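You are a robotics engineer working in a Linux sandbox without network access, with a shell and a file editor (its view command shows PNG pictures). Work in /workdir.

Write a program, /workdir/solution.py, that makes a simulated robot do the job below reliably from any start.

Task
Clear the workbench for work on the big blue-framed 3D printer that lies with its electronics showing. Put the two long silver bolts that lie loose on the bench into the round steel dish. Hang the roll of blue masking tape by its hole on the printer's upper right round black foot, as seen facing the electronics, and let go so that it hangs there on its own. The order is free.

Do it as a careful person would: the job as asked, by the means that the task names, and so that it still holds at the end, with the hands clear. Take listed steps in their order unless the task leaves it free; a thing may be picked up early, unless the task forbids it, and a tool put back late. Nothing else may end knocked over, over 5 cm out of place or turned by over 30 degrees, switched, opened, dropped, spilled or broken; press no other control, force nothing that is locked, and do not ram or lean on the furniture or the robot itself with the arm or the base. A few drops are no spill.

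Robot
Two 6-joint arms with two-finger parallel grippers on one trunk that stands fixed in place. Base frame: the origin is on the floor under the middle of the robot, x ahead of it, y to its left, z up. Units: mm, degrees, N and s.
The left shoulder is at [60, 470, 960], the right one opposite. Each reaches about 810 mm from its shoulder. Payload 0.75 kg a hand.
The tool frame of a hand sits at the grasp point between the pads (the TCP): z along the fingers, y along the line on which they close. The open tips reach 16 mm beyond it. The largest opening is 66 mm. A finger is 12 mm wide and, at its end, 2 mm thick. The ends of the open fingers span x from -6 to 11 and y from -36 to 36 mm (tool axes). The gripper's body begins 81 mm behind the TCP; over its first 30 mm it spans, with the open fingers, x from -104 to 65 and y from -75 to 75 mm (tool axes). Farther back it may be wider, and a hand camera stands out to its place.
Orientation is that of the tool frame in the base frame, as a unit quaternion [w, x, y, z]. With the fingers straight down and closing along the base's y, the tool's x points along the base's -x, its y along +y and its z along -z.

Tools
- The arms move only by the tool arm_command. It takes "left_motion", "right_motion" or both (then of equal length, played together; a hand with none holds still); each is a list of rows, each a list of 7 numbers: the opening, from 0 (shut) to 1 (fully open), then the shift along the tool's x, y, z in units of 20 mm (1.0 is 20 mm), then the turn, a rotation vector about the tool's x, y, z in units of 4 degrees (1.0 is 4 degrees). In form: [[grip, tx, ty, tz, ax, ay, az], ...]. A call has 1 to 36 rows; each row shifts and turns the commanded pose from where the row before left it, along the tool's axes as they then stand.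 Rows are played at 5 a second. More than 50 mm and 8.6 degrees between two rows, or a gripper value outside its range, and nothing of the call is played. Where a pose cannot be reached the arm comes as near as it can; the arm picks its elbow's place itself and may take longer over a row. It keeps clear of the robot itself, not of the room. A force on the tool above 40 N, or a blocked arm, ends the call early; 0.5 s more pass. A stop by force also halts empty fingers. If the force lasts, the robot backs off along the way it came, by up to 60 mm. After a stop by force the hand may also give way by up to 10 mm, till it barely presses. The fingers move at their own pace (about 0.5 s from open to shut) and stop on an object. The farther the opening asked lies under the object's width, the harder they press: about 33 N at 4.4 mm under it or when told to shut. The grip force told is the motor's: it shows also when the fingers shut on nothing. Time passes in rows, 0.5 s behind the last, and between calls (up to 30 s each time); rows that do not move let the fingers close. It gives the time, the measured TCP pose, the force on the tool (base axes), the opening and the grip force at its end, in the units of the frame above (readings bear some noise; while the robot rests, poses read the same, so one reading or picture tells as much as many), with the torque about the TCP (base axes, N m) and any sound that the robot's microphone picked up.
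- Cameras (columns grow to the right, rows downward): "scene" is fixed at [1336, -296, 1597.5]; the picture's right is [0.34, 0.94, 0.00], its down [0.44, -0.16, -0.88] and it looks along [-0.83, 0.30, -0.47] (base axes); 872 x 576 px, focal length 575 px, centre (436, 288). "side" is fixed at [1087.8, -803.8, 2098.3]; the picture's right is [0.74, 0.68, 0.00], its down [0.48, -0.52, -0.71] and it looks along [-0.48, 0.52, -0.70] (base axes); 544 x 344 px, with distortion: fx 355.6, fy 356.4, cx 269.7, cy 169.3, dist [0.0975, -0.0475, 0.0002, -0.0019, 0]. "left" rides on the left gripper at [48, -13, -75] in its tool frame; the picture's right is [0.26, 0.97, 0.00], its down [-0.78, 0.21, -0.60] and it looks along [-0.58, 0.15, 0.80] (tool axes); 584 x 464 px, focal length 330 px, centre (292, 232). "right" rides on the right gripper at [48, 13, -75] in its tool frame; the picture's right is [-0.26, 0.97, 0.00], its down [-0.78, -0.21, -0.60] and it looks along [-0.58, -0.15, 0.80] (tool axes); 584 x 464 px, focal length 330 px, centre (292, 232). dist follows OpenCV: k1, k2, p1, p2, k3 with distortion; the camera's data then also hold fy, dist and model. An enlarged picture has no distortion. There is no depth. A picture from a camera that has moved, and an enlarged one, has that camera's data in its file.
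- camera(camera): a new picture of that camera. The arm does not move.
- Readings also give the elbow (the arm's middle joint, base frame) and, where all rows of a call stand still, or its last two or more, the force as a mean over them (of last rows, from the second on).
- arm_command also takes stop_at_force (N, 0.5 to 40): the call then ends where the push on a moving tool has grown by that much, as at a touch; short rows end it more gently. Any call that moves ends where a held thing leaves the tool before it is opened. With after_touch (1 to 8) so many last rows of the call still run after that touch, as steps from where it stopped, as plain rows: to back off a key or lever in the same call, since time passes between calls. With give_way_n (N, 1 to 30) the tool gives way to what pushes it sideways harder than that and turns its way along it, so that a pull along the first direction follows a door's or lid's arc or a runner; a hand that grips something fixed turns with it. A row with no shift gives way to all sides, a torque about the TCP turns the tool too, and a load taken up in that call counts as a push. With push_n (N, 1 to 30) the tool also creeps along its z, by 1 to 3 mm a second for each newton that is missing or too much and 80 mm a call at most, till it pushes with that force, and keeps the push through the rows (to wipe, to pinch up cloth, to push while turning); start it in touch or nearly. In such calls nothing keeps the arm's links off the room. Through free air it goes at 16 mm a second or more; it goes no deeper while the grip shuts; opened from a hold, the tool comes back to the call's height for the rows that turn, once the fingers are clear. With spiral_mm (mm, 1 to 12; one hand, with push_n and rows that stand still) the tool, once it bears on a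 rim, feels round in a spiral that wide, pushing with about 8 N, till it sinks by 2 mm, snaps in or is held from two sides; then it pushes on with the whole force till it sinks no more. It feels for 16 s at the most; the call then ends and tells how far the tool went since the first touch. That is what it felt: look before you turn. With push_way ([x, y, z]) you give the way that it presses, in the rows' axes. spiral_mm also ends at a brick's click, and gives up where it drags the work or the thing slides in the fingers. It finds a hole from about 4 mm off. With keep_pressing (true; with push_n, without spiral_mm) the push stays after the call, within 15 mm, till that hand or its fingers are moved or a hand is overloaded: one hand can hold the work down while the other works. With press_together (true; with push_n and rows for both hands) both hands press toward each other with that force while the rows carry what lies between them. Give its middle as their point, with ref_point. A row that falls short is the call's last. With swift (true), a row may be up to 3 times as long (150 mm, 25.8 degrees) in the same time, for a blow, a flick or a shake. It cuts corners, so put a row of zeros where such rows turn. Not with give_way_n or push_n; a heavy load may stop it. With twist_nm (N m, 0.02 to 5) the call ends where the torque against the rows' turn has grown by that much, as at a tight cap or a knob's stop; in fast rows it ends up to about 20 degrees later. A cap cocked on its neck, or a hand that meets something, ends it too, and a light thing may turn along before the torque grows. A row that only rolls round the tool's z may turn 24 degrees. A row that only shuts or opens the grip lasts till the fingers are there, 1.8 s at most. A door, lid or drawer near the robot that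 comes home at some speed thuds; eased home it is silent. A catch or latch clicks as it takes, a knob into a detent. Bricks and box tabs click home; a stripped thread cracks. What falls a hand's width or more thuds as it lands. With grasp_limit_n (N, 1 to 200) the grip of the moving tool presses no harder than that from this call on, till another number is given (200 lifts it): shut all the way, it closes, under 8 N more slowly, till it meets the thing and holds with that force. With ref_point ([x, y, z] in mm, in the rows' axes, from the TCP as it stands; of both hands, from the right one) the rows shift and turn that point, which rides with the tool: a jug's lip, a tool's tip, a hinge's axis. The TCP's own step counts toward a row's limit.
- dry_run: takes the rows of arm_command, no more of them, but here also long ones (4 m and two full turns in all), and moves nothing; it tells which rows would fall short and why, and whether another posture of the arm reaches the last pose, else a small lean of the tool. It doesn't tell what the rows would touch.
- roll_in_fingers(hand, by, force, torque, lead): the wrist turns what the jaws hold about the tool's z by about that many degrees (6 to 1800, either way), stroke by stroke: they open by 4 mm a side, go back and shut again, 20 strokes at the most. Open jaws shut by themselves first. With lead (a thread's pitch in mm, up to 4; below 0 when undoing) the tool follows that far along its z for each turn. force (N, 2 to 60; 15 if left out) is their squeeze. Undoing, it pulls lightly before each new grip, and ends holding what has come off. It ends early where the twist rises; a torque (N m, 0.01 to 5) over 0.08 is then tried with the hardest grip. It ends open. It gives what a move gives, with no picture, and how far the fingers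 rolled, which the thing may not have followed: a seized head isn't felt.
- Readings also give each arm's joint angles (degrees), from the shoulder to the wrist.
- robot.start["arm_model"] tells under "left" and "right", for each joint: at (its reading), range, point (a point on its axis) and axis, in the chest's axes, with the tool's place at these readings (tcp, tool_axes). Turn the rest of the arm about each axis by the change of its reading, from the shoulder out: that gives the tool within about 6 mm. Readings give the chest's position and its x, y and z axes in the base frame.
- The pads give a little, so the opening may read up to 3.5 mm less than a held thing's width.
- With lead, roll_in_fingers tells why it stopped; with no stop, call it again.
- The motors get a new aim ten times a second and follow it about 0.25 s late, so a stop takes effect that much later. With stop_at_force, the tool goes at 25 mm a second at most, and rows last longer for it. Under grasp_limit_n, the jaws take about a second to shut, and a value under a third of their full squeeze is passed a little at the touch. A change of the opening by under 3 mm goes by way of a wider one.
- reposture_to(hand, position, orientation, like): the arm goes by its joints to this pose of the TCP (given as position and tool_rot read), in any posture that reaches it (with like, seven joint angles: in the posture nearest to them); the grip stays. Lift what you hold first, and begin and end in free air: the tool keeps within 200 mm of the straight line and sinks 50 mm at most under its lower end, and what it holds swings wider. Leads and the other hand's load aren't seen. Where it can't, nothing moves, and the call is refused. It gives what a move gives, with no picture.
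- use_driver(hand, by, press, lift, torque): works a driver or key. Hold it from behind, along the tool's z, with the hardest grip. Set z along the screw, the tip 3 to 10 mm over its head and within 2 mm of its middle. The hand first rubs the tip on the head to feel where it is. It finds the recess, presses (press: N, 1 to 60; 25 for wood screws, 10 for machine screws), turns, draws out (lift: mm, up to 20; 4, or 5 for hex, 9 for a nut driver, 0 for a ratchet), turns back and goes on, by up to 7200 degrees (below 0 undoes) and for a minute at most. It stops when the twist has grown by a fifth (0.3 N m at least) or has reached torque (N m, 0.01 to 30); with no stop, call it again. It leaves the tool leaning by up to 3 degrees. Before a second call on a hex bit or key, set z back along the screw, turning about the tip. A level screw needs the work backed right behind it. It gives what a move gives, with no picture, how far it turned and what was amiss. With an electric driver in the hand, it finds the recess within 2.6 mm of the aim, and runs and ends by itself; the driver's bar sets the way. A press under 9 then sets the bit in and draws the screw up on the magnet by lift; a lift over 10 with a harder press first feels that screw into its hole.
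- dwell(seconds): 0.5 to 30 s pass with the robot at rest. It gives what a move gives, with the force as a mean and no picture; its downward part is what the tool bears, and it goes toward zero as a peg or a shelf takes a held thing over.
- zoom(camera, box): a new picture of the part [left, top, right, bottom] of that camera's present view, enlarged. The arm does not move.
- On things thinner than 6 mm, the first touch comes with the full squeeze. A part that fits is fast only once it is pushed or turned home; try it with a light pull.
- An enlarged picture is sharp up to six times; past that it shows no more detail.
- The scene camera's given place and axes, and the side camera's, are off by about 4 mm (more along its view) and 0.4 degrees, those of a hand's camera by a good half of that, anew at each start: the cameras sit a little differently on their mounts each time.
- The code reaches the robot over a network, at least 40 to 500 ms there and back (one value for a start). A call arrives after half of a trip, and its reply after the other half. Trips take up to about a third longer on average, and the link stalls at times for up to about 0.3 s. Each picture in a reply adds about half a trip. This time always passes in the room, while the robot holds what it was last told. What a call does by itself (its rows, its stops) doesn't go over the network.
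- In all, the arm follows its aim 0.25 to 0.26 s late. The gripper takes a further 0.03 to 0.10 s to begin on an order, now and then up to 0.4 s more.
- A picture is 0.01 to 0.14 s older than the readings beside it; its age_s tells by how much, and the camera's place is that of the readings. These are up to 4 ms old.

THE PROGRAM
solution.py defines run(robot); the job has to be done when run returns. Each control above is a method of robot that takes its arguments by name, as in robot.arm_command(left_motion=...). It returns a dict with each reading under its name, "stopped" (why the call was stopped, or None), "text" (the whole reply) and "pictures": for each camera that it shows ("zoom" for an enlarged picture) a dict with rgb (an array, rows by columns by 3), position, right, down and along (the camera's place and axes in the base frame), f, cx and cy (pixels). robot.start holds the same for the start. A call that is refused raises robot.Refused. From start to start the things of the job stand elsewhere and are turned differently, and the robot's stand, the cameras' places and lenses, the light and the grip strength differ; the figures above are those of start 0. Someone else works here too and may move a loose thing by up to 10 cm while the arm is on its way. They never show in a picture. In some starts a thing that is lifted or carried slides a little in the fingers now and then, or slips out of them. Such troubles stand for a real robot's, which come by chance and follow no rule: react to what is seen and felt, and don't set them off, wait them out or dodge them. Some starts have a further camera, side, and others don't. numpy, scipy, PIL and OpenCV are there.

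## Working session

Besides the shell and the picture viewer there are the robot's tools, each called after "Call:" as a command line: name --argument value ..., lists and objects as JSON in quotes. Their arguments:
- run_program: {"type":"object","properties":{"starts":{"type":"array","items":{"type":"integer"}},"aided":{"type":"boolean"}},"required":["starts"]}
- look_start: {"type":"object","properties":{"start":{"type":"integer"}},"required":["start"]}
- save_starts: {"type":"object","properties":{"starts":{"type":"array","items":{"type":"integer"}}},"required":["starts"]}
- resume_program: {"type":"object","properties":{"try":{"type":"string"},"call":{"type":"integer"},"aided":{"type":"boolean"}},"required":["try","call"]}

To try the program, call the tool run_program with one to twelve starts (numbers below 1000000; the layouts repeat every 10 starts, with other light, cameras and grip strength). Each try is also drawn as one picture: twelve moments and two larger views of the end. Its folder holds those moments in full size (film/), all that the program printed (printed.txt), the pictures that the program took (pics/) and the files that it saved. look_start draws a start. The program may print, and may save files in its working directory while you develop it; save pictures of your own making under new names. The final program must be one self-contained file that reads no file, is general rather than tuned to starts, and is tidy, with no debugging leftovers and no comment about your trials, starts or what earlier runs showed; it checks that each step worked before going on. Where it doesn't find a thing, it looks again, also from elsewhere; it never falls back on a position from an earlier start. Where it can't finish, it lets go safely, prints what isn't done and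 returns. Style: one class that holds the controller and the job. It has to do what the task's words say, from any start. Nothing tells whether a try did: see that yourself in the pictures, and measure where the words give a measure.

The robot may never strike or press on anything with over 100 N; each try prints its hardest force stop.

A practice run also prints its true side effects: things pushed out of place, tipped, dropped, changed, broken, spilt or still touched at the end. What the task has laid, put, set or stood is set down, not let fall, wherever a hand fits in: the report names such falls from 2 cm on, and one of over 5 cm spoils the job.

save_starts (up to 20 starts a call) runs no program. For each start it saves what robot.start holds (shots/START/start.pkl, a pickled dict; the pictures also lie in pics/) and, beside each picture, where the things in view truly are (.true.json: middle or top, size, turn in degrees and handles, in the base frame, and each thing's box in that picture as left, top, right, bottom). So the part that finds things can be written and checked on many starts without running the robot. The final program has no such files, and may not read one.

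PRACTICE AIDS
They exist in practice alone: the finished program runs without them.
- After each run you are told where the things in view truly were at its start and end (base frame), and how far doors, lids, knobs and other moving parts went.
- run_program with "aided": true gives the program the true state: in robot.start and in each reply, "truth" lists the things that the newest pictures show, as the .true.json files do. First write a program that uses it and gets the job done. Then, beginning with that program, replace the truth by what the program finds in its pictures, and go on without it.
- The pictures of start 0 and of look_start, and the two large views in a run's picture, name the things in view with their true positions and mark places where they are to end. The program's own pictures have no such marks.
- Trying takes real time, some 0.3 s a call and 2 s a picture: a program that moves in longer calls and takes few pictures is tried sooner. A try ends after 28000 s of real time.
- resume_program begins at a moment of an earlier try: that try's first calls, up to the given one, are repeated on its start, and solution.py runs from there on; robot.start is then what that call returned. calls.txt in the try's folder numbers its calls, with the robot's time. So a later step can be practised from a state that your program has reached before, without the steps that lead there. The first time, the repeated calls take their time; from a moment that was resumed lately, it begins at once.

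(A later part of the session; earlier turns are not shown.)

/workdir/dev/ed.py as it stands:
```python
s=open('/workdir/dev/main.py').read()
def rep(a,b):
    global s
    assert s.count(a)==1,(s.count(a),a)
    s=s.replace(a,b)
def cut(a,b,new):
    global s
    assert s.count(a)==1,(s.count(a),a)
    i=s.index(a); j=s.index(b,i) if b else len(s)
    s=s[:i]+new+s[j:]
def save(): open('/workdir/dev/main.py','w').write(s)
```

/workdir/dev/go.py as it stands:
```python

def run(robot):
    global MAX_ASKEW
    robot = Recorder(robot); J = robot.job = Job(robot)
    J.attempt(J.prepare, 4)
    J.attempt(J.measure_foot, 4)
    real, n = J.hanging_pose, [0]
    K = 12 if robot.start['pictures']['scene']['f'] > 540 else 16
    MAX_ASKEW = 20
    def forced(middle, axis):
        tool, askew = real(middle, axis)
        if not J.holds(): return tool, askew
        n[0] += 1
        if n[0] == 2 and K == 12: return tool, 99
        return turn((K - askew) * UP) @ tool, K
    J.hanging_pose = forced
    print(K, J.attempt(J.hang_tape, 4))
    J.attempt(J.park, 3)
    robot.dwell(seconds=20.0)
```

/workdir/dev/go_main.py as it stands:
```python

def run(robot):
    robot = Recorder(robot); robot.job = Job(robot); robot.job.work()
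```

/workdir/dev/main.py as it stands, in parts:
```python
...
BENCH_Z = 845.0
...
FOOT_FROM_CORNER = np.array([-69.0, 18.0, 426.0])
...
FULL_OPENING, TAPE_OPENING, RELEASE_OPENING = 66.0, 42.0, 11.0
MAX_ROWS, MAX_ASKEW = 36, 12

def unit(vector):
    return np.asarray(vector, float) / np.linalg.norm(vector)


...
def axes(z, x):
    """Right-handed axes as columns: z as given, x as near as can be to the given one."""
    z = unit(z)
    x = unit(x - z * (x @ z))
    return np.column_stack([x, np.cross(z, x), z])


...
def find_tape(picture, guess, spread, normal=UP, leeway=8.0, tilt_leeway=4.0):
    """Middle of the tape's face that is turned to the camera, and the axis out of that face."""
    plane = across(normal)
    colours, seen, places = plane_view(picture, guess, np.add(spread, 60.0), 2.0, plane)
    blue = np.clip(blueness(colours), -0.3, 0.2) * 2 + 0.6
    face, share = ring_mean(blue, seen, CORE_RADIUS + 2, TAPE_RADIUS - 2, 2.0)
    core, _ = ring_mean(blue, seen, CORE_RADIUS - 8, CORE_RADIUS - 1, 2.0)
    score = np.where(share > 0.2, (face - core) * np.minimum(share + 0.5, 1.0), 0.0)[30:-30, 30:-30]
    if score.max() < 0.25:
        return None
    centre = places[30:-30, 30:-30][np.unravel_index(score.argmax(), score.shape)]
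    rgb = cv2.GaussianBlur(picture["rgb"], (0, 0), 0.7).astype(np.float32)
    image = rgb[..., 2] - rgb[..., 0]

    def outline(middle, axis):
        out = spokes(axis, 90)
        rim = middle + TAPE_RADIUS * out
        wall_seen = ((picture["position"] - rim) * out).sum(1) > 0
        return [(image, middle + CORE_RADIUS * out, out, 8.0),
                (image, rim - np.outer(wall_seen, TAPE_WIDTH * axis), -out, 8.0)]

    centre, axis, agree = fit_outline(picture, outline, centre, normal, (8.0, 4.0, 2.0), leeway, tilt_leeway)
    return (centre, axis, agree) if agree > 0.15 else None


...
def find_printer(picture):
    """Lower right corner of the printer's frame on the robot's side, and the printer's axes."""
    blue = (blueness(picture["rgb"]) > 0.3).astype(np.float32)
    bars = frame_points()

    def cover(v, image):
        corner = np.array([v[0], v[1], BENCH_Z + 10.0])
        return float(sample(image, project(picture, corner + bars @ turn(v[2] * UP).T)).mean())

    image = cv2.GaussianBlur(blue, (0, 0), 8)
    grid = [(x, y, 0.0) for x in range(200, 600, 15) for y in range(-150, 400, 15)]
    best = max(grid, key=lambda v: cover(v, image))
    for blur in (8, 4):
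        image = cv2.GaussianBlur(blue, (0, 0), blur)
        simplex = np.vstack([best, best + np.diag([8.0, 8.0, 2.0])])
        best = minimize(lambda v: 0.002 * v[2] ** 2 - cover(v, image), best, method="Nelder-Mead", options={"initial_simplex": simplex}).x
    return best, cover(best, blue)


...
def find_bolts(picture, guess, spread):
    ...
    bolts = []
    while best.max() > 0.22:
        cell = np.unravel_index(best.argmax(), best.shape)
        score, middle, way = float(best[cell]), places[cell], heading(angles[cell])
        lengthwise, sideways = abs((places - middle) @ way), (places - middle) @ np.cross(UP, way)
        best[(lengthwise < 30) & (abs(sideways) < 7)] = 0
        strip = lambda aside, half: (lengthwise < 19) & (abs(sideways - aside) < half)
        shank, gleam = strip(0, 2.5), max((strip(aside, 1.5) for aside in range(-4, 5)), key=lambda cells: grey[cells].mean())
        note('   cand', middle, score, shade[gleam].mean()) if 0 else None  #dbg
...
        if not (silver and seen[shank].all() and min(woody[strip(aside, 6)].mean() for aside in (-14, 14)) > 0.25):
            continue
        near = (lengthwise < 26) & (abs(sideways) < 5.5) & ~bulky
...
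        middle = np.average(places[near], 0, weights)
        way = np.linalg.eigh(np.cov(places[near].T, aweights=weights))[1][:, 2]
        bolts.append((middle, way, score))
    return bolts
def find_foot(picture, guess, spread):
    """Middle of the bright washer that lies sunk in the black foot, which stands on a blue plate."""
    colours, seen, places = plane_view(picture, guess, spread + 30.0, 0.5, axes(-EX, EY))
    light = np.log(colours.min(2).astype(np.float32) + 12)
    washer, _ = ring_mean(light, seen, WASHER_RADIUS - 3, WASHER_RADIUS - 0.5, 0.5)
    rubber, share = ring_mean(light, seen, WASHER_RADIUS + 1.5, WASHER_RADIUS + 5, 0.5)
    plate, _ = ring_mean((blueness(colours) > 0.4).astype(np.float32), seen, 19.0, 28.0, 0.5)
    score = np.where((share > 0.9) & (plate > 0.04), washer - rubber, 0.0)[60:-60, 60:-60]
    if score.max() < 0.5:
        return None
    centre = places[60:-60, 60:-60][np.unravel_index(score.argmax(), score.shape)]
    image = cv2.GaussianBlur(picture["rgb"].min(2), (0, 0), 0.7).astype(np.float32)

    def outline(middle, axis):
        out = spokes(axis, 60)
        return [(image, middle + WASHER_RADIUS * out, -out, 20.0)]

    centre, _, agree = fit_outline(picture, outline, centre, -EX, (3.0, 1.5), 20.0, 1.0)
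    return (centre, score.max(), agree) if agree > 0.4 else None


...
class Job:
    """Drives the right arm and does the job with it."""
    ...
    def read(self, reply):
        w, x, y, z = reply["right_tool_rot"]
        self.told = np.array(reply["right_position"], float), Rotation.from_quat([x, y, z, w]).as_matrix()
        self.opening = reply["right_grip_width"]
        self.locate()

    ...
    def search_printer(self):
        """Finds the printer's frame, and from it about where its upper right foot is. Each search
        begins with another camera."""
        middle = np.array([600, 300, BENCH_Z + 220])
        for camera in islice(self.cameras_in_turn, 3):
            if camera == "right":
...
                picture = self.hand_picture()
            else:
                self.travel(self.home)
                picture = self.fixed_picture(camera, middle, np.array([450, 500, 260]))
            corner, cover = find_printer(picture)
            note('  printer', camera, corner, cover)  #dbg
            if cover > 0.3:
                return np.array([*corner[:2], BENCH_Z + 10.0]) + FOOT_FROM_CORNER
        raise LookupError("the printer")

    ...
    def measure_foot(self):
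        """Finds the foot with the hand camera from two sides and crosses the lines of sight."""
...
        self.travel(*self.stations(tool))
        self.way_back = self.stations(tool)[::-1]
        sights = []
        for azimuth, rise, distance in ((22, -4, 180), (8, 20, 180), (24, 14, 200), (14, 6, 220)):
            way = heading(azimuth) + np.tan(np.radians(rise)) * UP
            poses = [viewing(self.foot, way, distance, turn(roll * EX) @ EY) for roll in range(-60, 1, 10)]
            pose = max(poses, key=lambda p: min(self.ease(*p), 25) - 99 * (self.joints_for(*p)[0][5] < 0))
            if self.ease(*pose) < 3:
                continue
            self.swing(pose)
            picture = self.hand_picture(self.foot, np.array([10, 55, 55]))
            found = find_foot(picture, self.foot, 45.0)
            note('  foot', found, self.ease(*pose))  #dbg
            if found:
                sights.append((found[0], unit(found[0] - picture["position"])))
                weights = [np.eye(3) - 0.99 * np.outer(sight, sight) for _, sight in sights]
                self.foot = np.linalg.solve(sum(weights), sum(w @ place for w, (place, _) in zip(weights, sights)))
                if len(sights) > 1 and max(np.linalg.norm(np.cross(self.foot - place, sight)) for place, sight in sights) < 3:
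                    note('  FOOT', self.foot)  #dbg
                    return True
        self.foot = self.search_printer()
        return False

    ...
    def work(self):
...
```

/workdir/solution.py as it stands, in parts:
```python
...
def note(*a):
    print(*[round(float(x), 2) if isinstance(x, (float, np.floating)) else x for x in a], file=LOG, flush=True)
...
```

```bash
cd /workdir; cp dev/go_main.py dev/go.py; cat > /tmp/e7.py <<'EOF'
exec(open('/workdir/dev/ed.py').read())
s='''"""Puts two loose bolts into the steel dish and hangs the masking tape on the 3D printer's foot.

The right arm does the job. The fixed cameras tell roughly where things are; the hand camera, once
the arm is calibrated on views of the tape, tells exactly and checks each step. Lengths are in mm,
angles in degrees, and places in the base frame unless tool axes are named.
"""
'''+s
rep("        note('   cand', middle, score, shade[gleam].mean()) if 0 else None  #dbg\n","")
rep("MAX_ROWS, MAX_ASKEW = 36, 12", "MAX_ROWS, MAX_ASKEW = 36, 10")
rep("    return (centre, score.max(), agree) if agree > 0.4 else None", "    return centre if agree > 0.4 else None")
rep("""            if found:
                sights.append((found[0], unit(found[0] - picture["position"])))""", """            if found is not None:
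                sights.append((found, unit(found - picture["position"])))""")
rep("    return (centre, axis, agree) if agree > 0.15 else None", "    return (centre, axis, agree) if agree > 0.15 else None")
rep('''"""Middle of the tape's face that is turned to the camera, and the axis out of that face."""''',
    '''"""Middle of the tape's face that is turned to the camera, the axis out of that face, and the
    share of its edges that agree."""''')
rep('''"""Lower right corner of the printer's frame on the robot's side, and the printer's axes."""''',
    '''"""Lower right corner of the printer's frame on the robot's side, and the share of its bars that show blue."""''')
rep("    return best, cover(best, blue)", "    return np.array([*best[:2], BENCH_Z + 10.0]), cover(best, blue)")
rep("return np.array([*corner[:2], BENCH_Z + 10.0]) + FOOT_FROM_CORNER", "return corner + FOOT_FROM_CORNER")
save()
EOF
python3 /tmp/e7.py; cat > dev/final.sh <<'EOF'
#!/bin/bash
cd /workdir; grep -v '#dbg$' dev/main.py > solution.py; printf '\n\ndef run(robot):\n    Job(robot).work()\n' >> solution.py; python3 -m py_compile solution.py
python3 - <<'PY'
import ast,re,collections
s=open('/workdir/solution.py').read(); t=ast.parse(s)
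names=collections.Counter(re.findall(r'[A-Za-z_]\w*',s))
defs=[n.name for n in ast.walk(t) if isinstance(n,ast.FunctionDef)]+[n.id for n in ast.walk(t) if isinstance(n,ast.Name) and isinstance(n.ctx,ast.Store)]+[a.name for n in ast.walk(t) if isinstance(n,(ast.Import,ast.ImportFrom)) for a in n.names if not a.asname]
print('once:',sorted({d for d in defs if names[d]<2}),'note' in names,'dbg' in names,len(s.split('\n')),'lines; long:',[(i+1,len(l)) for i,l in enumerate(s.split('\n')) if len(l)>130])
PY
EOF
chmod +x dev/final.sh; dev/final.sh; sed -n '/^class Job/,$p' solution.py | sed -n '150,420p'
```

```text
once: ['__init__', 'wrap'] False False 1232 lines; long: [(199, 141), (285, 138), (409, 133), (437, 137), (583, 131), (617, 136), (655, 132), (853, 131), (924, 138), (1120, 144), (1125, 132)]

    def placed(self, picture):
        """A hand camera's picture with that camera's true place and axes, and the fingers masked."""
        swing = self.tool @ turn(self.mount[:3]) @ self.told[1].T
        lens = self.told[1].T @ (picture["position"] - self.told[0]) + self.mount[3:]
        picture = dict(picture, position=self.tcp + self.tool @ lens, **{k: swing @ picture[k] for k in ("right", "down", "along")})
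        return dict(picture, clear=clear_of_fingers(picture, self.tcp, self.tool, self.opening))

    def hand_picture(self, zoom_on=None, half=None):
        """A picture of the hand camera, or the part of it round a point."""
        picture = self.placed(self.robot.camera(camera="right")["pictures"]["right"])
        return picture if zoom_on is None else self.placed(self.enlarged("right", picture, zoom_on, half))

    def enlarged(self, camera, view, centre, half):
        """The part of a camera's view that holds a box of that half size round a point."""
        corners = centre + np.array([[x, y, z] for x in (-1, 1) for y in (-1, 1) for z in (-1, 1)]) * half
        pixels = project(view, corners)
        size = np.array(view["rgb"].shape[1::-1])
        low, high = np.clip(pixels.min(0), 0, size - 40), np.clip(pixels.max(0), 40, size)
        box = [int(v) for v in (*low, *np.maximum(high, low + 40))]
        return self.robot.zoom(camera=camera, box=box)["pictures"]["zoom"]

    def fixed_picture(self, camera, centre, half):
        picture = self.enlarged(camera, self.robot.start["pictures"][camera], centre, half)
        return dict(picture, clear=np.ones(picture["rgb"].shape[:2], np.float32))

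    # Calibration

    def calibration_views(self, count=7):
        """Poses that see the tape from postures as unlike each other as can be."""
        ahead, poses = bearing(self.tape - self.shoulder), []
        for azimuth, lean, spin, distance in product(range(-60, 61, 30), (15, 30, 45), (-150, -60, 20, 90, 150), (230, 290)):
            way = leaning(ahead + azimuth, lean)[:, 2]
            tcp, tool = viewing(self.tape, way, distance, heading(ahead + 180 - spin))
            points = tcp + hand_points(FULL_OPENING) @ tool.T
            if self.ease(tcp, tool) > 12 and points[:, 2].min() > BENCH_Z + 100 and self.room(points) > 60:
                poses.append((tcp, tool))
        joints = np.array([self.joints_for(*pose)[0] for pose in poses]).reshape(-1, 6)
        scaled = joints * [1, 1, 1, 1, 1, 0.4]
        chosen = [int(np.argmin(joints[:, 5]))] if poses else []
        while 0 < len(chosen) < min(count, len(poses)):
            chosen.append(int(np.linalg.norm(scaled[:, None] - scaled[chosen], axis=2).min(1).argmax()))
        return [poses[k] for k in sorted(chosen, key=lambda k: joints[k, 5])]

    def fit_arm(self, sightings, guess):
        """Fits the joints' offsets, the camera's seat and the tape's place to sightings of the tape,
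        each the told joint angles with its middle and axis from the camera. Gives the worst miss."""
        def misses(v):
            seat, result = turn(v[6:9]), []
            for joints, middle, axis in sightings:
                tcp, tool = self.pose_of(joints + v[:6])
                place = tcp + tool @ (CAMERA + v[9:12] + seat @ middle)
                result.append([*(place - [*v[12:], BENCH_Z + TAPE_WIDTH]), *np.degrees(tool @ seat @ axis)[:2]])
            return np.array(result)

        usual = np.r_[np.zeros(12), guess[:2]]
        spread = np.r_[1.2, [3.0] * 5, [0.35] * 3, [2.0] * 3, 10.0, 10.0]
        values = least_squares(lambda v: np.r_[misses(v).ravel() / 0.7, (v - usual) / spread], usual).x
        self.lead += self.offsets - values[:6]
        self.offsets, self.mount = values[:6], values[6:12]
        self.tape = np.array([*values[12:], BENCH_Z + TAPE_WIDTH])
        self.locate()
        return np.linalg.norm(misses(values)[:, :3], axis=1).max()

    def calibrate(self):
        """The motors' readings are off by some degrees: learns by how much from views of the tape."""
        sightings, worst, guess = [], np.inf, self.tape
        for pose in self.calibration_views():
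            self.travel(pose)
            picture = self.hand_picture()
            found = find_tape(picture, self.tape, (110, 110), UP, 15.0, 15.0)
            if not found or found[2] < 0.4:
                continue
            if np.linalg.norm(found[0] - self.tape) > (35 if sightings else 70):
                return False
            camera = self.tool @ turn(self.mount[:3])
            sightings.append((self.joints - self.offsets, camera.T @ (found[0] - picture["position"]), camera.T @ found[1]))
            worst = self.fit_arm(sightings, guess)
        return len(sightings) >= 5 and worst < 3.5

    # Getting about

    def rise(self, height):
        """Lifts the hand, drawing it in a little, till all of it is above a height over the bench."""
        lift = BENCH_Z + height - self.lowest(self.tcp, self.tool)
        if lift > 5:
            self.glide(self.tcp + lift * (UP - 0.3 * heading(bearing(self.tcp - self.shoulder))))

    def travel(self, *stations, pace=35.0):
        """Leaves the bench or the printer's foot by the safe way and goes on through the stations."""
        self.rise(60)
        self.way_back = [station for station in self.way_back if station[0][1] < self.tcp[1] + 20]
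        self.swing(*self.way_back, *stations, pace=pace)
        self.way_back = []

    def holds(self):
        return self.grip == 0 and self.opening > 2

    def set_down(self, tool):
        """Lowers what the hand holds onto its place on the bench and lets go once it is there."""
        (place, _, opening), middle = self.source, self.hold[0]
        for depth in (2, 5):
            self.glide(place - depth * UP - tool @ middle, tool, 8.0, touching=True)
            if (self.tcp + self.tool @ middle - place)[2] < 6:
                return self.set_grip(opening)
        raise InterruptedError("what the hand holds does not come down onto the bench")

    def put_back(self):
        """Sets what the hand holds down level where it was taken from."""
        (place, tool, _), (middle, axis) = self.source, self.hold
        tool = turn(np.degrees(np.cross(tool @ axis, UP))) @ tool
        self.travel((place + 60 * UP - tool @ middle, tool), pace=24.0)
        self.set_down(tool)

    # Finding things

    def overviews(self, height):
        """Pictures of the bench from one place after another, each with the middle and the half
        size of the part that it shows at that height above the bench."""
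        self.travel(self.home)
        tiles = [np.array([x, y, BENCH_Z + height]) for x in (440, 660) for y in (-490, -250, -10)]
        for camera in self.fixed_cameras:
            yield [(self.fixed_picture(camera, tile, np.array([170, 180, 10])), tile, (115, 125)) for tile in tiles]
        for tile in tiles:
            pose = self.view_of(tile, 330.0)
            if pose:
                self.swing(pose)
                yield [(self.hand_picture(), tile, (170, 170))]

    def view_of(self, point, distance):
        """The steepest safe pose that shows a point on the bench to the hand camera."""
        ahead = bearing(point - self.shoulder)
        for lean, side in product(range(10, 61, 5), (0, 20, 40)):
            tcp, tool = viewing(point, leaning(ahead + side, lean)[:, 2], distance, -heading(ahead + side))
            if self.ease(tcp, tool) > 20 and self.room(tcp + hand_points(FULL_OPENING) @ tool.T) > 25:
                return tcp, tool
        return None

    def search(self, name, finder, height):
        """Looks all over the bench for a round thing that stands so high."""
        for views in self.overviews(height):
            finds = [found for found in (finder(picture, tile, half, leeway=1.0) for picture, tile, half in views) if found]
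            best = max(finds, key=lambda found: found[-1], default=None)
            if best and best[-1] > 0.35:
                return best[0]
        raise LookupError(name)

    def search_printer(self):
        """Finds the printer's frame, and from it about where its upper right foot is. Each search
        begins with another camera."""
        middle = np.array([600, 300, BENCH_Z + 220])
        for camera in islice(self.cameras_in_turn, 3):
            if camera == "right":
                self.travel(viewing(middle - 120 * UP, [0.3, 0.9, -0.35], 800.0, -EX))
                picture = self.hand_picture()
            else:
                self.travel(self.home)
                picture = self.fixed_picture(camera, middle, np.array([450, 500, 260]))
            corner, cover = find_printer(picture)
            if cover > 0.3:
                return corner + FOOT_FROM_CORNER
        raise LookupError("the printer")

    def loose_bolts(self, picture, middle, half):
        """The bolts on the bench in a picture, without what is in the dish, of the printer or out of reach."""
        return [bolt for bolt in find_bolts(picture, middle, half)
                if np.linalg.norm((bolt[0] - self.shoulder)[:2]) < BOLT_REACH and self.printer_room(bolt[0][None]) > 20
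                and np.linalg.norm((bolt[0] - self.dish)[:2]) > FLOOR_RADIUS]

    def search_bolt(self):
        """Looks all over the bench for a loose bolt. A find counts half as much for each go at its
        place that has come to nothing."""
        worth = lambda bolt: bolt[2] * 0.5 ** sum(np.linalg.norm(bolt[0] - place) < 15 for place in self.tried)
        for views in self.overviews(BOLT_AXIS_HEIGHT):
            self.bolts = sorted((bolt for view in views for bolt in self.loose_bolts(*view)), key=worth, reverse=True)
            if self.bolts and worth(self.bolts[0]) > 0.16:
                self.tried.append(self.bolts[0][0])
                return self.bolts[0][:2]
        self.tried = []
        raise LookupError("a loose bolt")

    def printer_room(self, points):
        """Least distance of points from the printer and the belt ends that stick out of it."""
        if self.foot is None:
            return np.inf
        frame = np.maximum(self.foot[1] - 27 - points[:, 1], self.foot[0] - 10 - points[:, 0]).min()
        return min(frame, *(gap_to_rod(points, self.foot + belt, EY, 50.0).min() - 12 for belt in BELTS_FROM_FOOT))

    def room(self, points):
        """Least distance of points from the printer and the dish."""
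        return min(self.printer_room(points), gap_to_drum(points, self.dish, DISH_RADIUS, BENCH_Z + DISH_HEIGHT))

    # Tape

    def hanging_pose(self, middle, axis):
        """Tool axes for hanging the tape as it is held, and by how many degrees they leave it
        askew: where the arm is too short to hold it square to the foot, it goes on at a slant."""
        square = axes(-EX, UP) @ axes(axis, EY).T

        def worth(choice):
            tool = turn(choice[0] * UP) @ turn(choice[1] * EX) @ square
            poses = [(self.hole_at(gap, drop) - tool @ middle, tool) for gap, drop in ((35, 10), (0, 19))]
            twist = self.joints_for(*poses[0])[0][5]
            return min(*(self.ease(*pose) for pose in poses), 16) * 1.5 - choice[0] - 0.05 * abs(choice[1] + 20) - 99 * (twist < 0)

        askew, roll = max(product(range(0, 31, 2), range(-45, 16, 4)), key=worth)
        return turn(askew * UP) @ turn(roll * EX) @ square, askew

    def hole_at(self, gap, drop):
        """Middle of the tape's near face with its far face a gap from the foot's plate."""
        return self.foot + [FOOT_LENGTH / 2 - TAPE_WIDTH - gap, 0.0, -drop]

    def stations(self, tool):
        """The way from over the bench to beside the foot, round the printer's corner."""
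        return [(np.array([430.0, self.foot[1] - 260, BENCH_Z + 220]), turn(-45 * EX) @ tool),
                (self.foot + [-45, -205, -80], turn(-20 * EX) @ tool)]

    def measure_foot(self):
        """Finds the foot with the hand camera from two sides and crosses the lines of sight."""
        tool = self.hanging_pose(*nominal_hold(35))[0]
        self.travel(*self.stations(tool))
        self.way_back = self.stations(tool)[::-1]
        sights = []
        for azimuth, rise, distance in ((22, -4, 180), (8, 20, 180), (24, 14, 200), (14, 6, 220)):
            way = heading(azimuth) + np.tan(np.radians(rise)) * UP
            poses = [viewing(self.foot, way, distance, turn(roll * EX) @ EY) for roll in range(-60, 1, 10)]
            pose = max(poses, key=lambda p: min(self.ease(*p), 25) - 99 * (self.joints_for(*p)[0][5] < 0))
            if self.ease(*pose) < 3:
                continue
            self.swing(pose)
            picture = self.hand_picture(self.foot, np.array([10, 55, 55]))
            found = find_foot(picture, self.foot, 45.0)
            if found is not None:
                sights.append((found, unit(found - picture["position"])))
                weights = [np.eye(3) - 0.99 * np.outer(sight, sight) for _, sight in sights]
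                self.foot = np.linalg.solve(sum(weights), sum(w @ place for w, (place, _) in zip(weights, sights)))
                if len(sights) > 1 and max(np.linalg.norm(np.cross(self.foot - place, sight)) for place, sight in sights) < 3:
                    return True
        self.foot = self.search_printer()
        return False

    def tape_grasp(self, choices, wanted):
        """Tool axes and hold for taking the tape by its wall, or None. Of the choices (lean,
        flipped, wall) it takes one that has reach and room and is near the wanted lean."""
        ahead, best = bearing(self.tape - self.shoulder), (-np.inf, None)
        for (lean, flipped, wall), side in product(choices, range(-80, 81, 8)):
            tool, hold = leaning(ahead + side, lean, flipped), nominal_hold(lean, flipped, wall)
            tcp = self.tape - tool @ hold[0]
            hand = tcp + hand_points(TAPE_OPENING) @ tool.T
            ease, room = self.ease(tcp, tool), min(self.room(hand + height * way_up(tool)) for height in range(0, 70, 15))
            worth = min(ease, 20) + min(room, 20) - 0.3 * abs(lean - wanted) - 0.05 * abs(side - 24)
            if min(ease, room, hand[:, 2].min() - BENCH_Z) > 3 and worth > best[0]:
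                best = worth, (tool, hold)
        return best[1]

    def see_tape(self, spread):
        """Looks at the tape with the hand camera. Gives how far it is from where it was thought to be."""
        found = find_tape(self.hand_picture(), self.tape, (spread, spread), leeway=2.0, tilt_leeway=2.0)
        shift = np.linalg.norm(found[0] - self.tape) if found else np.inf
        self.tape = np.array([*found[0][:2], BENCH_Z + TAPE_WIDTH]) if found else None
        return shift

    def over_tape(self, tool, height):
        return self.tape - tool @ self.hold[0] + height * way_up(tool), tool

    def clear_shift(self, wanted):
        """The shift along the bench, as near the wanted one as can be, after which the gripped
        tape can go up without meeting anything."""
        ring = self.tape + TAPE_RADIUS * spokes(UP, 36)
        load = np.vstack([ring, ring - TAPE_WIDTH * UP, self.tcp + hand_points(self.opening) @ self.tool.T])
```

```bash
cd /workdir; cat dev/final.sh; cat dev/build.sh; wc -l dev/main.py solution.py; sed -n 1,420p dev/main.py
```

```text
#!/bin/bash
cd /workdir; grep -v '#dbg$' dev/main.py > solution.py; printf '\n\ndef run(robot):\n    Job(robot).work()\n' >> solution.py; python3 -m py_compile solution.py
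python3 - <<'PY'
import ast,re,collections
s=open('/workdir/solution.py').read(); t=ast.parse(s)
names=collections.Counter(re.findall(r'[A-Za-z_]\w*',s))
defs=[n.name for n in ast.walk(t) if isinstance(n,ast.FunctionDef)]+[n.id for n in ast.walk(t) if isinstance(n,ast.Name) and isinstance(n.ctx,ast.Store)]+[a.name for n in ast.walk(t) if isinstance(n,(ast.Import,ast.ImportFrom)) for a in n.names if not a.asname]
print('once:',sorted({d for d in defs if names[d]<2}),'note' in names,'dbg' in names,len(s.split('\n')),'lines; long:',[(i+1,len(l)) for i,l in enumerate(s.split('\n')) if len(l)>130])
PY
#!/bin/bash
cd /workdir/dev; cat main.py rec.py go.py > ../solution.py; python3 -m py_compile ../solution.py
  1254 dev/main.py
  1231 solution.py
  2485 total
"""Puts two loose bolts into the steel dish and hangs the masking tape on the 3D printer's foot.

The right arm does the job. The fixed cameras tell roughly where things are; the hand camera, once
the arm is calibrated on views of the tape, tells exactly and checks each step. Lengths are in mm,
angles in degrees, and places in the base frame unless tool axes are named.
"""
from itertools import cycle, islice, pairwise, product

import cv2
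import numpy as np
from scipy.ndimage import map_coordinates
from scipy.optimize import least_squares, minimize
from scipy.spatial import cKDTree
from scipy.spatial.transform import Rotation

EX, EY, UP = np.eye(3)

# The bench and the things, in mm
BENCH_Z = 845.0
BOLT_COUNT, BOLT_LENGTH, BOLT_AXIS_HEIGHT, BOLT_REACH = 2, 45.0, 3.4, 700.0
DISH_RADIUS, DISH_HEIGHT, FLOOR_RADIUS, FLOOR_HEIGHT = 60.0, 42.0, 48.0, 14.0
TAPE_RADIUS, CORE_RADIUS, HOLE_RADIUS, TAPE_WIDTH = 56.0, 41.0, 38.0, 25.0
FOOT_LENGTH, WASHER_RADIUS, PLATE_HALF_WIDTH = 17.0, 8.7, 21.0
FRAME_SIZE = np.array([412.0, 440.0, 440.0])
FOOT_FROM_CORNER = np.array([-69.0, 18.0, 426.0])
BELTS_FROM_FOOT = np.array([[231.0, -68.0, -370.0], [231.0, -68.0, -14.0]])

# The hand, in tool axes
TIP = np.array([2.5, 0.0, 16.0])
CAMERA = np.array([48.0, 13.0, -75.0])
GAZE = np.array([-0.25, -0.06, 1.0])
FINGER_SECTIONS = ((17.0, (-4.5, 9.5), (-1.0, 3.5)), (-30.0, (-24.0, 18.0), (2.0, 24.0)), (-50.0, (-31.0, 28.0), (3.0, 30.0)))
FULL_OPENING, TAPE_OPENING, RELEASE_OPENING = 66.0, 42.0, 11.0
MAX_ROWS, MAX_ASKEW = 36, 10


def unit(vector):
    return np.asarray(vector, float) / np.linalg.norm(vector)


def heading(degrees):
    return np.array([np.cos(np.radians(degrees)), np.sin(np.radians(degrees)), 0.0])


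def bearing(vector):
    return float(np.degrees(np.arctan2(vector[1], vector[0])))


def wrap(degrees, period=360.0):
    return (degrees + period / 2) % period - period / 2


def turn(vector):
    """Rotation matrix of a rotation vector in degrees."""
    return Rotation.from_rotvec(np.asarray(vector, float), degrees=True).as_matrix()


def about(axis, degrees):
    """Rotation matrix about the y axis (1) or the z axis (2)."""
    c, s = np.cos(np.radians(degrees)), np.sin(np.radians(degrees))
    return np.array([[c, 0, s], [0, 1, 0], [-s, 0, c]] if axis == 1 else [[c, -s, 0], [s, c, 0], [0, 0, 1]])


def turn_vector(matrix):
    return Rotation.from_matrix(matrix).as_rotvec(degrees=True)


def axes(z, x):
    """Right-handed axes as columns: z as given, x as near as can be to the given one."""
    z = unit(z)
    x = unit(x - z * (x @ z))
    return np.column_stack([x, np.cross(z, x), z])


def across(normal):
    """Axes of the plane across a normal; for a level plane they are the base's."""
    return axes(normal, EX if abs(normal[0]) < 0.8 else EY)


def spokes(normal, count):
    """Unit vectors evenly spread in the plane across a normal."""
    plane = across(normal)
    angles = np.arange(count) * 2 * np.pi / count
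    return np.outer(np.cos(angles), plane[:, 0]) + np.outer(np.sin(angles), plane[:, 1])


def project(picture, points):
    """Pixels (column, row) of points; those behind the camera land far outside."""
    offset = np.asarray(points, float) - picture["position"]
    depth = offset @ picture["along"]
    pixels = np.stack([offset @ picture["right"], offset @ picture["down"]], -1)
    pixels = pixels * picture["f"] / np.maximum(depth, 1.0)[..., None] + [picture["cx"] - 0.5, picture["cy"] - 0.5]
    return np.where(depth[..., None] > 1.0, pixels, -1e4)


def sample(image, pixels):
    return map_coordinates(image, [pixels[..., 1], pixels[..., 0]], order=1, output=np.float32)


def pixel_size(picture, point):
    return max((point - picture["position"]) @ picture["along"], 20.0) / picture["f"]


def clear_of_fingers(picture, tcp, tool, opening):
    """Mask of a hand camera's picture that is 1 where no finger hides the view."""
    clear = np.ones(picture["rgb"].shape[:2], np.uint8)
    for side in (-1, 1):
        corners = [[x, side * (opening / 2 + y), z] for z, xs, ys in FINGER_SECTIONS for x in xs for y in ys]
        pixels = project(picture, tcp + np.array(corners) @ tool.T)
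        cv2.fillConvexPoly(clear, cv2.convexHull(pixels.round().astype(np.int32)), 0)
    return clear.astype(np.float32)


def plane_view(picture, centre, half, step, plane=np.eye(3)):
    """The picture laid onto a plane: colours, a mask of what is seen, and each cell's place."""
    rows, columns = (np.arange(-h, h + step / 2, step) for h in np.broadcast_to(half, 2))
    places = centre + rows[:, None, None] * plane[:, 0] + columns[None, :, None] * plane[:, 1]
    pixels = project(picture, places).astype(np.float32)
    rgb, shrink = picture["rgb"], step / pixel_size(picture, centre)
    if shrink > 1.3:
        rgb = cv2.GaussianBlur(rgb, (0, 0), 0.4 * shrink)
    colours = cv2.remap(rgb, pixels, None, cv2.INTER_LINEAR, borderMode=cv2.BORDER_REPLICATE)
    return colours, cv2.remap(picture["clear"], pixels, None, cv2.INTER_LINEAR) > 0.99, places


def disc(size):
    return cv2.getStructuringElement(cv2.MORPH_ELLIPSE, (size, size))


def blueness(rgb):
    """Log ratio of blue to red: wood lies far below zero, steel near it and blue things above."""
    rgb = rgb.astype(np.float32) + 8
    return np.log(rgb[..., 2] / rgb[..., 0])


def ring_mean(values, seen, inner, outer, step):
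    """Mean of the seen values in a ring round each cell, and the share of the ring that is seen."""
    reach = int(outer / step) + 1
    radius = np.hypot(*np.mgrid[-reach:reach + 1, -reach:reach + 1]) * step
    kernel = ((radius >= inner) & (radius <= outer)).astype(np.float32)
    kernel /= kernel.sum()
    share = cv2.filter2D(seen.astype(np.float32), -1, kernel, borderType=cv2.BORDER_CONSTANT)
    total = cv2.filter2D((values * seen).astype(np.float32), -1, kernel, borderType=cv2.BORDER_CONSTANT)
    return total / np.maximum(share, 0.02), share


def step_between(image, before, after):
    """How much a plain image rises from one set of pixels to the other, or a coloured one changes."""
    if image.ndim == 2:
        return sample(image, after) - sample(image, before)
    return np.linalg.norm([step_between(image[..., k], before, after) for k in range(3)], axis=0)


def find_edges(picture, image, points, ways, reach, contrast):
    """Searches from each point along its way, reach mm to both sides, for the steepest rise of
    the image. Gives the edge pixels, the ways in the picture and which searches found an edge."""
    start = project(picture, points)
    way = project(picture, points + ways) - start
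    scale = np.maximum(np.linalg.norm(way, axis=1), 1e-6)
    way /= scale[:, None]
    span = int(np.clip(reach * np.median(scale), 3, 60))
    steps = np.arange(-span - 2, span + 2.1, 0.5)
    lines = start[:, None] + steps[None, :, None] * way[:, None]
    clear = sample(picture["clear"], lines) > 0.99
    rise = np.where(clear[:, 8:] & clear[:, :-8], step_between(image, lines[:, 1:-7], lines[:, 7:-1]), 0.0)
    best = np.clip(rise.argmax(1), 3, rise.shape[1] - 4)
    near = best[:, None] + np.arange(-3, 4)
    weights = np.maximum(np.take_along_axis(rise, near, 1) - 0.6 * rise.max(1)[:, None], 0) + 1e-9
    shift = (weights * steps[4:-4][near]).sum(1) / weights.sum(1)
    found = (rise.max(1) > contrast) & (rise.argmax(1) == best) & (np.take_along_axis(rise, near, 1) != 0).all(1)
    return start + shift[:, None] * way, way, found


def fit_outline(picture, outline, centre, normal, reaches, leeway, tilt_leeway):
    """Fits a round thing's centre and axis to the edges in a picture. outline(centre, normal)
    lists (image, points, ways, contrast). The leeways tell how far the guess may be off, along
    its axis in mm and in tilt in degrees. Gives centre, axis and the share of edges that agree."""
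    plane = across(normal)
    pose = lambda v: (centre + plane @ v[:3], turn(plane[:, :2] @ v[3:]) @ plane[:, 2])
    tolerance = max(0.7, 0.4 / pixel_size(picture, centre))
    values = np.zeros(5)
    for reach in reaches:
        parts = outline(*pose(values))
        edges, ways, found = (np.concatenate(a) for a in zip(*(find_edges(picture, *p[:3], reach, p[3]) for p in parts)))
        if found.sum() < 12:
            return centre, normal, 0.0
        middle, axis = pose(values)
        offsets = np.concatenate([p[1] for p in parts])[found] - middle

        def misses(v):
            place, tilted = pose(v)
            lean = turn(np.degrees(np.cross(axis, tilted)))
            return ((project(picture, place + offsets @ lean.T) - edges[found]) * ways[found]).sum(1) / tolerance

        def residuals(v):
            miss = misses(v)
            return np.r_[np.sign(miss) * np.sqrt(np.log1p(miss ** 2)), v[2] / leeway, v[3:] / tilt_leeway]

        values = least_squares(lambda v: np.r_[misses(v), 3 * v[2] / leeway, 3 * v[3:] / tilt_leeway], values, loss="soft_l1", max_nfev=15).x
        values = least_squares(residuals, values, max_nfev=15).x
    return *pose(values), float((abs(misses(values)) < 1.5).sum() / len(found))


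def find_tape(picture, guess, spread, normal=UP, leeway=8.0, tilt_leeway=4.0):
    """Middle of the tape's face that is turned to the camera, the axis out of that face, and the
    share of its edges that agree."""
    plane = across(normal)
    colours, seen, places = plane_view(picture, guess, np.add(spread, 60.0), 2.0, plane)
    blue = np.clip(blueness(colours), -0.3, 0.2) * 2 + 0.6
    face, share = ring_mean(blue, seen, CORE_RADIUS + 2, TAPE_RADIUS - 2, 2.0)
    core, _ = ring_mean(blue, seen, CORE_RADIUS - 8, CORE_RADIUS - 1, 2.0)
    score = np.where(share > 0.2, (face - core) * np.minimum(share + 0.5, 1.0), 0.0)[30:-30, 30:-30]
    if score.max() < 0.25:
        return None
    centre = places[30:-30, 30:-30][np.unravel_index(score.argmax(), score.shape)]
    rgb = cv2.GaussianBlur(picture["rgb"], (0, 0), 0.7).astype(np.float32)
    image = rgb[..., 2] - rgb[..., 0]

    def outline(middle, axis):
        out = spokes(axis, 90)
        rim = middle + TAPE_RADIUS * out
        wall_seen = ((picture["position"] - rim) * out).sum(1) > 0
        return [(image, middle + CORE_RADIUS * out, out, 8.0),
                (image, rim - np.outer(wall_seen, TAPE_WIDTH * axis), -out, 8.0)]

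    centre, axis, agree = fit_outline(picture, outline, centre, normal, (8.0, 4.0, 2.0), leeway, tilt_leeway)
    return (centre, axis, agree) if agree > 0.15 else None


def wood_level(colours, seen):
    """Blueness of the bench top, which fills most of a view of the bench."""
    bright = seen & (colours[..., 0] > 0.6 * np.percentile(colours[..., 0][seen], 75))
    return min(float(np.percentile(blueness(colours)[bright], 35)), -0.3)


def fit_dish(picture, guess, leeway=2.0):
    """Middle of the dish's rim from a close guess, and the share of the rim in view that agrees."""
    image, out = blueness(cv2.GaussianBlur(picture["rgb"], (0, 0), 0.7)), spokes(UP, 120)
    outline = lambda middle, axis: [(image, middle + DISH_RADIUS * out, -out, 0.08)]
    centre, _, agree = fit_outline(picture, outline, guess, UP, (8.0, 4.0, 2.5), leeway, 1.0)
    in_view = sample(picture["clear"], project(picture, centre + DISH_RADIUS * out)).mean()
    return centre, agree / max(in_view, 0.15)


def find_dish(picture, guess, spread, leeway=2.0):
    """Middle of the dish's rim, and the share of the rim that agrees."""
    colours, seen, places = plane_view(picture, guess, np.add(spread, 80.0), 2.0)
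    if seen.sum() < 500:
        return None
    grey = 1 - blueness(colours) / wood_level(colours, seen)
    steel = np.clip((grey - 0.2) / 0.3, 0, 1) * (blueness(colours) < 0.25) * (colours.max(2) > 35)
    inside, share = ring_mean(steel, seen, 30.0, DISH_RADIUS - 2, 2.0)
    outside, _ = ring_mean(steel, seen, DISH_RADIUS + 3, DISH_RADIUS + 12, 2.0)
    score = np.where(share > 0.25, (inside - outside) * np.minimum(share + 0.5, 1.0), 0.0)[40:-40, 40:-40]
    if score.max() < 0.4:
        return None
    centre, agree = fit_dish(picture, places[40:-40, 40:-40][np.unravel_index(score.argmax(), score.shape)], leeway)
    return (centre, agree) if agree > 0.3 else None


def frame_points():
    """Points on the middle lines of the printer frame's bars, from its lower right corner."""
    corners = [np.array([x, y, z]) for x in (0, 1) for y in (0, 1) for z in (0, 1)]
    along = np.linspace(0.03, 0.97, 25)[:, None]
    bars = [a + along * (b - a) for a in corners for b in corners
            if (b - a).min() == 0 and (b - a).sum() == 1 and (b[0] == 1 or b[1] == 0 or a[2] == 1)]
    return np.vstack(bars) * FRAME_SIZE


def find_printer(picture):
    """Lower right corner of the printer's frame on the robot's side, and the share of its bars that show blue."""
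    blue = (blueness(picture["rgb"]) > 0.3).astype(np.float32)
    bars = frame_points()

    def cover(v, image):
        corner = np.array([v[0], v[1], BENCH_Z + 10.0])
        return float(sample(image, project(picture, corner + bars @ turn(v[2] * UP).T)).mean())

    image = cv2.GaussianBlur(blue, (0, 0), 8)
    grid = [(x, y, 0.0) for x in range(200, 600, 15) for y in range(-150, 400, 15)]
    best = max(grid, key=lambda v: cover(v, image))
    for blur in (8, 4):
        image = cv2.GaussianBlur(blue, (0, 0), blur)
        simplex = np.vstack([best, best + np.diag([8.0, 8.0, 2.0])])
        best = minimize(lambda v: 0.002 * v[2] ** 2 - cover(v, image), best, method="Nelder-Mead", options={"initial_simplex": simplex}).x
    return np.array([*best[:2], BENCH_Z + 10.0]), cover(best, blue)


def metal_on_wood(colours, seen):
    """For each cell of a 1 mm grid: whether it is bench top, and how much greyer and how much
    darker it is than the bench top round it."""
    red = colours[..., 0].astype(np.float32) + 8
    woody = seen & (blueness(colours) < 0.5 * wood_level(colours, seen))
    woody &= red > 0.55 * np.percentile(red[woody], 70) if woody.any() else False
    weight = woody.astype(np.float32)
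    spread = lambda image: cv2.GaussianBlur(image, (0, 0), 6.0) + 0.02 * cv2.blur(image, (90, 90))
    filled = spread(colours * weight[..., None]) / (spread(weight)[..., None] + 1e-6)
    ground = cv2.medianBlur(np.where(woody[..., None], colours, filled).astype(np.uint8), 25)
    grey = np.clip((blueness(colours) - blueness(ground)) / -np.minimum(blueness(ground), -0.3), 0, 1)
    return woody, grey * seen, np.log((ground[..., 0].astype(np.float32) + 8) / red)


def bolt_scores(odd):
    """For each cell of a 1 mm grid, how well a bolt fits there, and at which angle."""
    rows, columns = np.mgrid[-36:37, -36:37]
    best, angles = np.zeros(odd.shape, np.float32), np.zeros(odd.shape)
    for angle in range(0, 180, 9):
        way = heading(angle)
        u, v = rows * way[0] + columns * way[1], columns * way[0] - rows * way[1]

        def strip(u0, u1, v0, v1):
            kernel = np.clip(np.minimum(u - u0, u1 - u) + 0.5, 0, 1) * np.clip(np.minimum(v - v0, v1 - v) + 0.5, 0, 1)
            return cv2.filter2D(odd, -1, (kernel / kernel.sum()).astype(np.float32))

        shank = np.min([strip(u0, u0 + 14, -2.5, 2.5) for u0 in (-21, -7, 7)], 0)
        flanks = np.maximum(strip(-18, 18, 7, 13), strip(-18, 18, -13, -7))
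        beyond = np.maximum(strip(-34, -27, -2.5, 2.5), strip(27, 34, -2.5, 2.5))
        score = shank - flanks - 0.5 * beyond
        angles[score > best] = angle
        best = np.maximum(best, score)
    return best, angles


def find_bolts(picture, guess, spread):
    """Bolts lying on the bench, best first, each as (middle, direction, score)."""
    margin = 45
    colours, seen, places = plane_view(picture, guess, np.add(spread, margin), 1.0)
    if seen.sum() < 2000:
        return []
    woody, grey, shade = metal_on_wood(colours, seen)
    odd = np.clip(grey + 0.7 * np.maximum(shade, 0), 0, 1) * seen
    bulky = cv2.dilate(cv2.morphologyEx((odd > 0.4).astype(np.uint8), cv2.MORPH_OPEN, disc(19)), disc(5)) > 0
    best, angles = bolt_scores(odd * ~bulky)
    best *= np.pad(np.ones(np.subtract(best.shape, 2 * margin)), margin)
    bolts = []
    while best.max() > 0.22:
        cell = np.unravel_index(best.argmax(), best.shape)
        score, middle, way = float(best[cell]), places[cell], heading(angles[cell])
        lengthwise, sideways = abs((places - middle) @ way), (places - middle) @ np.cross(UP, way)
        best[(lengthwise < 30) & (abs(sideways) < 7)] = 0
        strip = lambda aside, half: (lengthwise < 19) & (abs(sideways - aside) < half)
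        shank, gleam = strip(0, 2.5), max((strip(aside, 1.5) for aside in range(-4, 5)), key=lambda cells: grey[cells].mean())
        silver = -0.35 < shade[gleam].mean() < 0.7 and grey[gleam].mean() > 0.28 and blueness(colours[gleam]).mean() < 0.15
        if not (silver and seen[shank].all() and min(woody[strip(aside, 6)].mean() for aside in (-14, 14)) > 0.25):
            continue
        near = (lengthwise < 26) & (abs(sideways) < 5.5) & ~bulky
        weights = np.maximum(np.minimum(odd[near], 0.6 * odd[shank].mean() + grey[near]) - 0.4 * odd[shank].mean(), 1e-6)
        middle = np.average(places[near], 0, weights)
        way = np.linalg.eigh(np.cov(places[near].T, aweights=weights))[1][:, 2]
        bolts.append((middle, way, score))
    return bolts


def find_foot(picture, guess, spread):
    """Middle of the bright washer that lies sunk in the black foot, which stands on a blue plate."""
    colours, seen, places = plane_view(picture, guess, spread + 30.0, 0.5, axes(-EX, EY))
    light = np.log(colours.min(2).astype(np.float32) + 12)
    washer, _ = ring_mean(light, seen, WASHER_RADIUS - 3, WASHER_RADIUS - 0.5, 0.5)
    rubber, share = ring_mean(light, seen, WASHER_RADIUS + 1.5, WASHER_RADIUS + 5, 0.5)
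    plate, _ = ring_mean((blueness(colours) > 0.4).astype(np.float32), seen, 19.0, 28.0, 0.5)
    score = np.where((share > 0.9) & (plate > 0.04), washer - rubber, 0.0)[60:-60, 60:-60]
    if score.max() < 0.5:
        return None
    centre = places[60:-60, 60:-60][np.unravel_index(score.argmax(), score.shape)]
    image = cv2.GaussianBlur(picture["rgb"].min(2), (0, 0), 0.7).astype(np.float32)

    def outline(middle, axis):
        out = spokes(axis, 60)
        return [(image, middle + WASHER_RADIUS * out, -out, 20.0)]

    centre, _, agree = fit_outline(picture, outline, centre, -EX, (3.0, 1.5), 20.0, 1.0)
    return centre if agree > 0.4 else None


def find_held_tape(picture, tcp, tool, lean, depth):
    """Middle and axis of the near face of the tape whose wall is between the pads. The search
    starts from how far the fingers lean against its axis and how deep their tips reach in."""
    rgb = cv2.GaussianBlur(picture["rgb"], (0, 0), 0.8).astype(np.float32)
    blue, out = np.clip(blueness(rgb), -0.4, 0.6), spokes(UP, 120)
    colour = np.log(rgb + 15)
    lens = tool.T @ (picture["position"] - tcp)

    def pose(v):
        frame = about(1, 180 - v[0]) @ turn(v[1] * EX)
        return TIP + frame @ [v[3] + 0.5 * v[2] * np.tan(np.radians(v[0])), v[4], v[2]], frame

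    def edges(v):
        middle, frame = pose(v)
        ways, eye = out @ frame.T, frame.T @ (lens - middle)
        through = eye + (HOLE_RADIUS * out - TAPE_WIDTH * UP - eye) * eye[2] / (eye[2] + TAPE_WIDTH)
        open_to_view = np.linalg.norm(through, axis=1) < HOLE_RADIUS - 1
        rings = ((blue, CORE_RADIUS * ways, ways, 0.25), (blue, TAPE_RADIUS * ways, -ways, 0.25),
                 (colour, (HOLE_RADIUS * ways - TAPE_WIDTH * frame[:, 2]) + 1e4 * ~open_to_view[:, None] * EY, ways, 0.12))
        return [(image, tcp + (middle + ring) @ tool.T, way @ tool.T, contrast) for image, ring, way, contrast in rings]

    def strength(v, width):
        total = 0.0
        for image, points, ways, contrast in edges(v):
            before, after = project(picture, points - width * ways), project(picture, points + width * ways)
            clear = sample(picture["clear"], before) * sample(picture["clear"], after)
            total += (clear * np.clip(step_between(image, before, after) / contrast - 0.3, -0.5, 2)).sum() / max(clear.sum(), 12)
        return total / 6 - 0.01 * (((v - usual) / spread) ** 2).sum()

    usual, spread = np.array([lean, -1.0, depth, 0.0, 45.5]), np.array([15.0, 4.0, 5.0, 3.0, 1.5])
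    grid = [np.array([a, -1.0, d, s, 45.5]) for a in range(6, 51, 4) for d in range(8, 24, 3) for s in (-3, 0, 3)]
    fits = sorted(grid, key=lambda v: -strength(v, 2.0))[:6]
    for width in (2.0, 1.0, 0.5):
        fits = [minimize(lambda v: -strength(v, width), fit, method="Nelder-Mead", options={
            "initial_simplex": np.vstack([fit, fit + np.diag(spread * width / 6)]), "xatol": 0.1, "fatol": 0.002}).x for fit in fits]
    values = max(fits, key=lambda v: strength(v, 0.5))
    middle, frame = pose(values)
    note('  held', values, strength(values, 0.5))  #dbg
    return (middle, frame[:, 2]) if strength(values, 0.5) > 0.6 else None


def dish_floor(dish):
    """Where the middle of a bolt is that lies on the middle of the dish's floor."""
    return np.array([*dish[:2], BENCH_Z + FLOOR_HEIGHT + BOLT_AXIS_HEIGHT])
```

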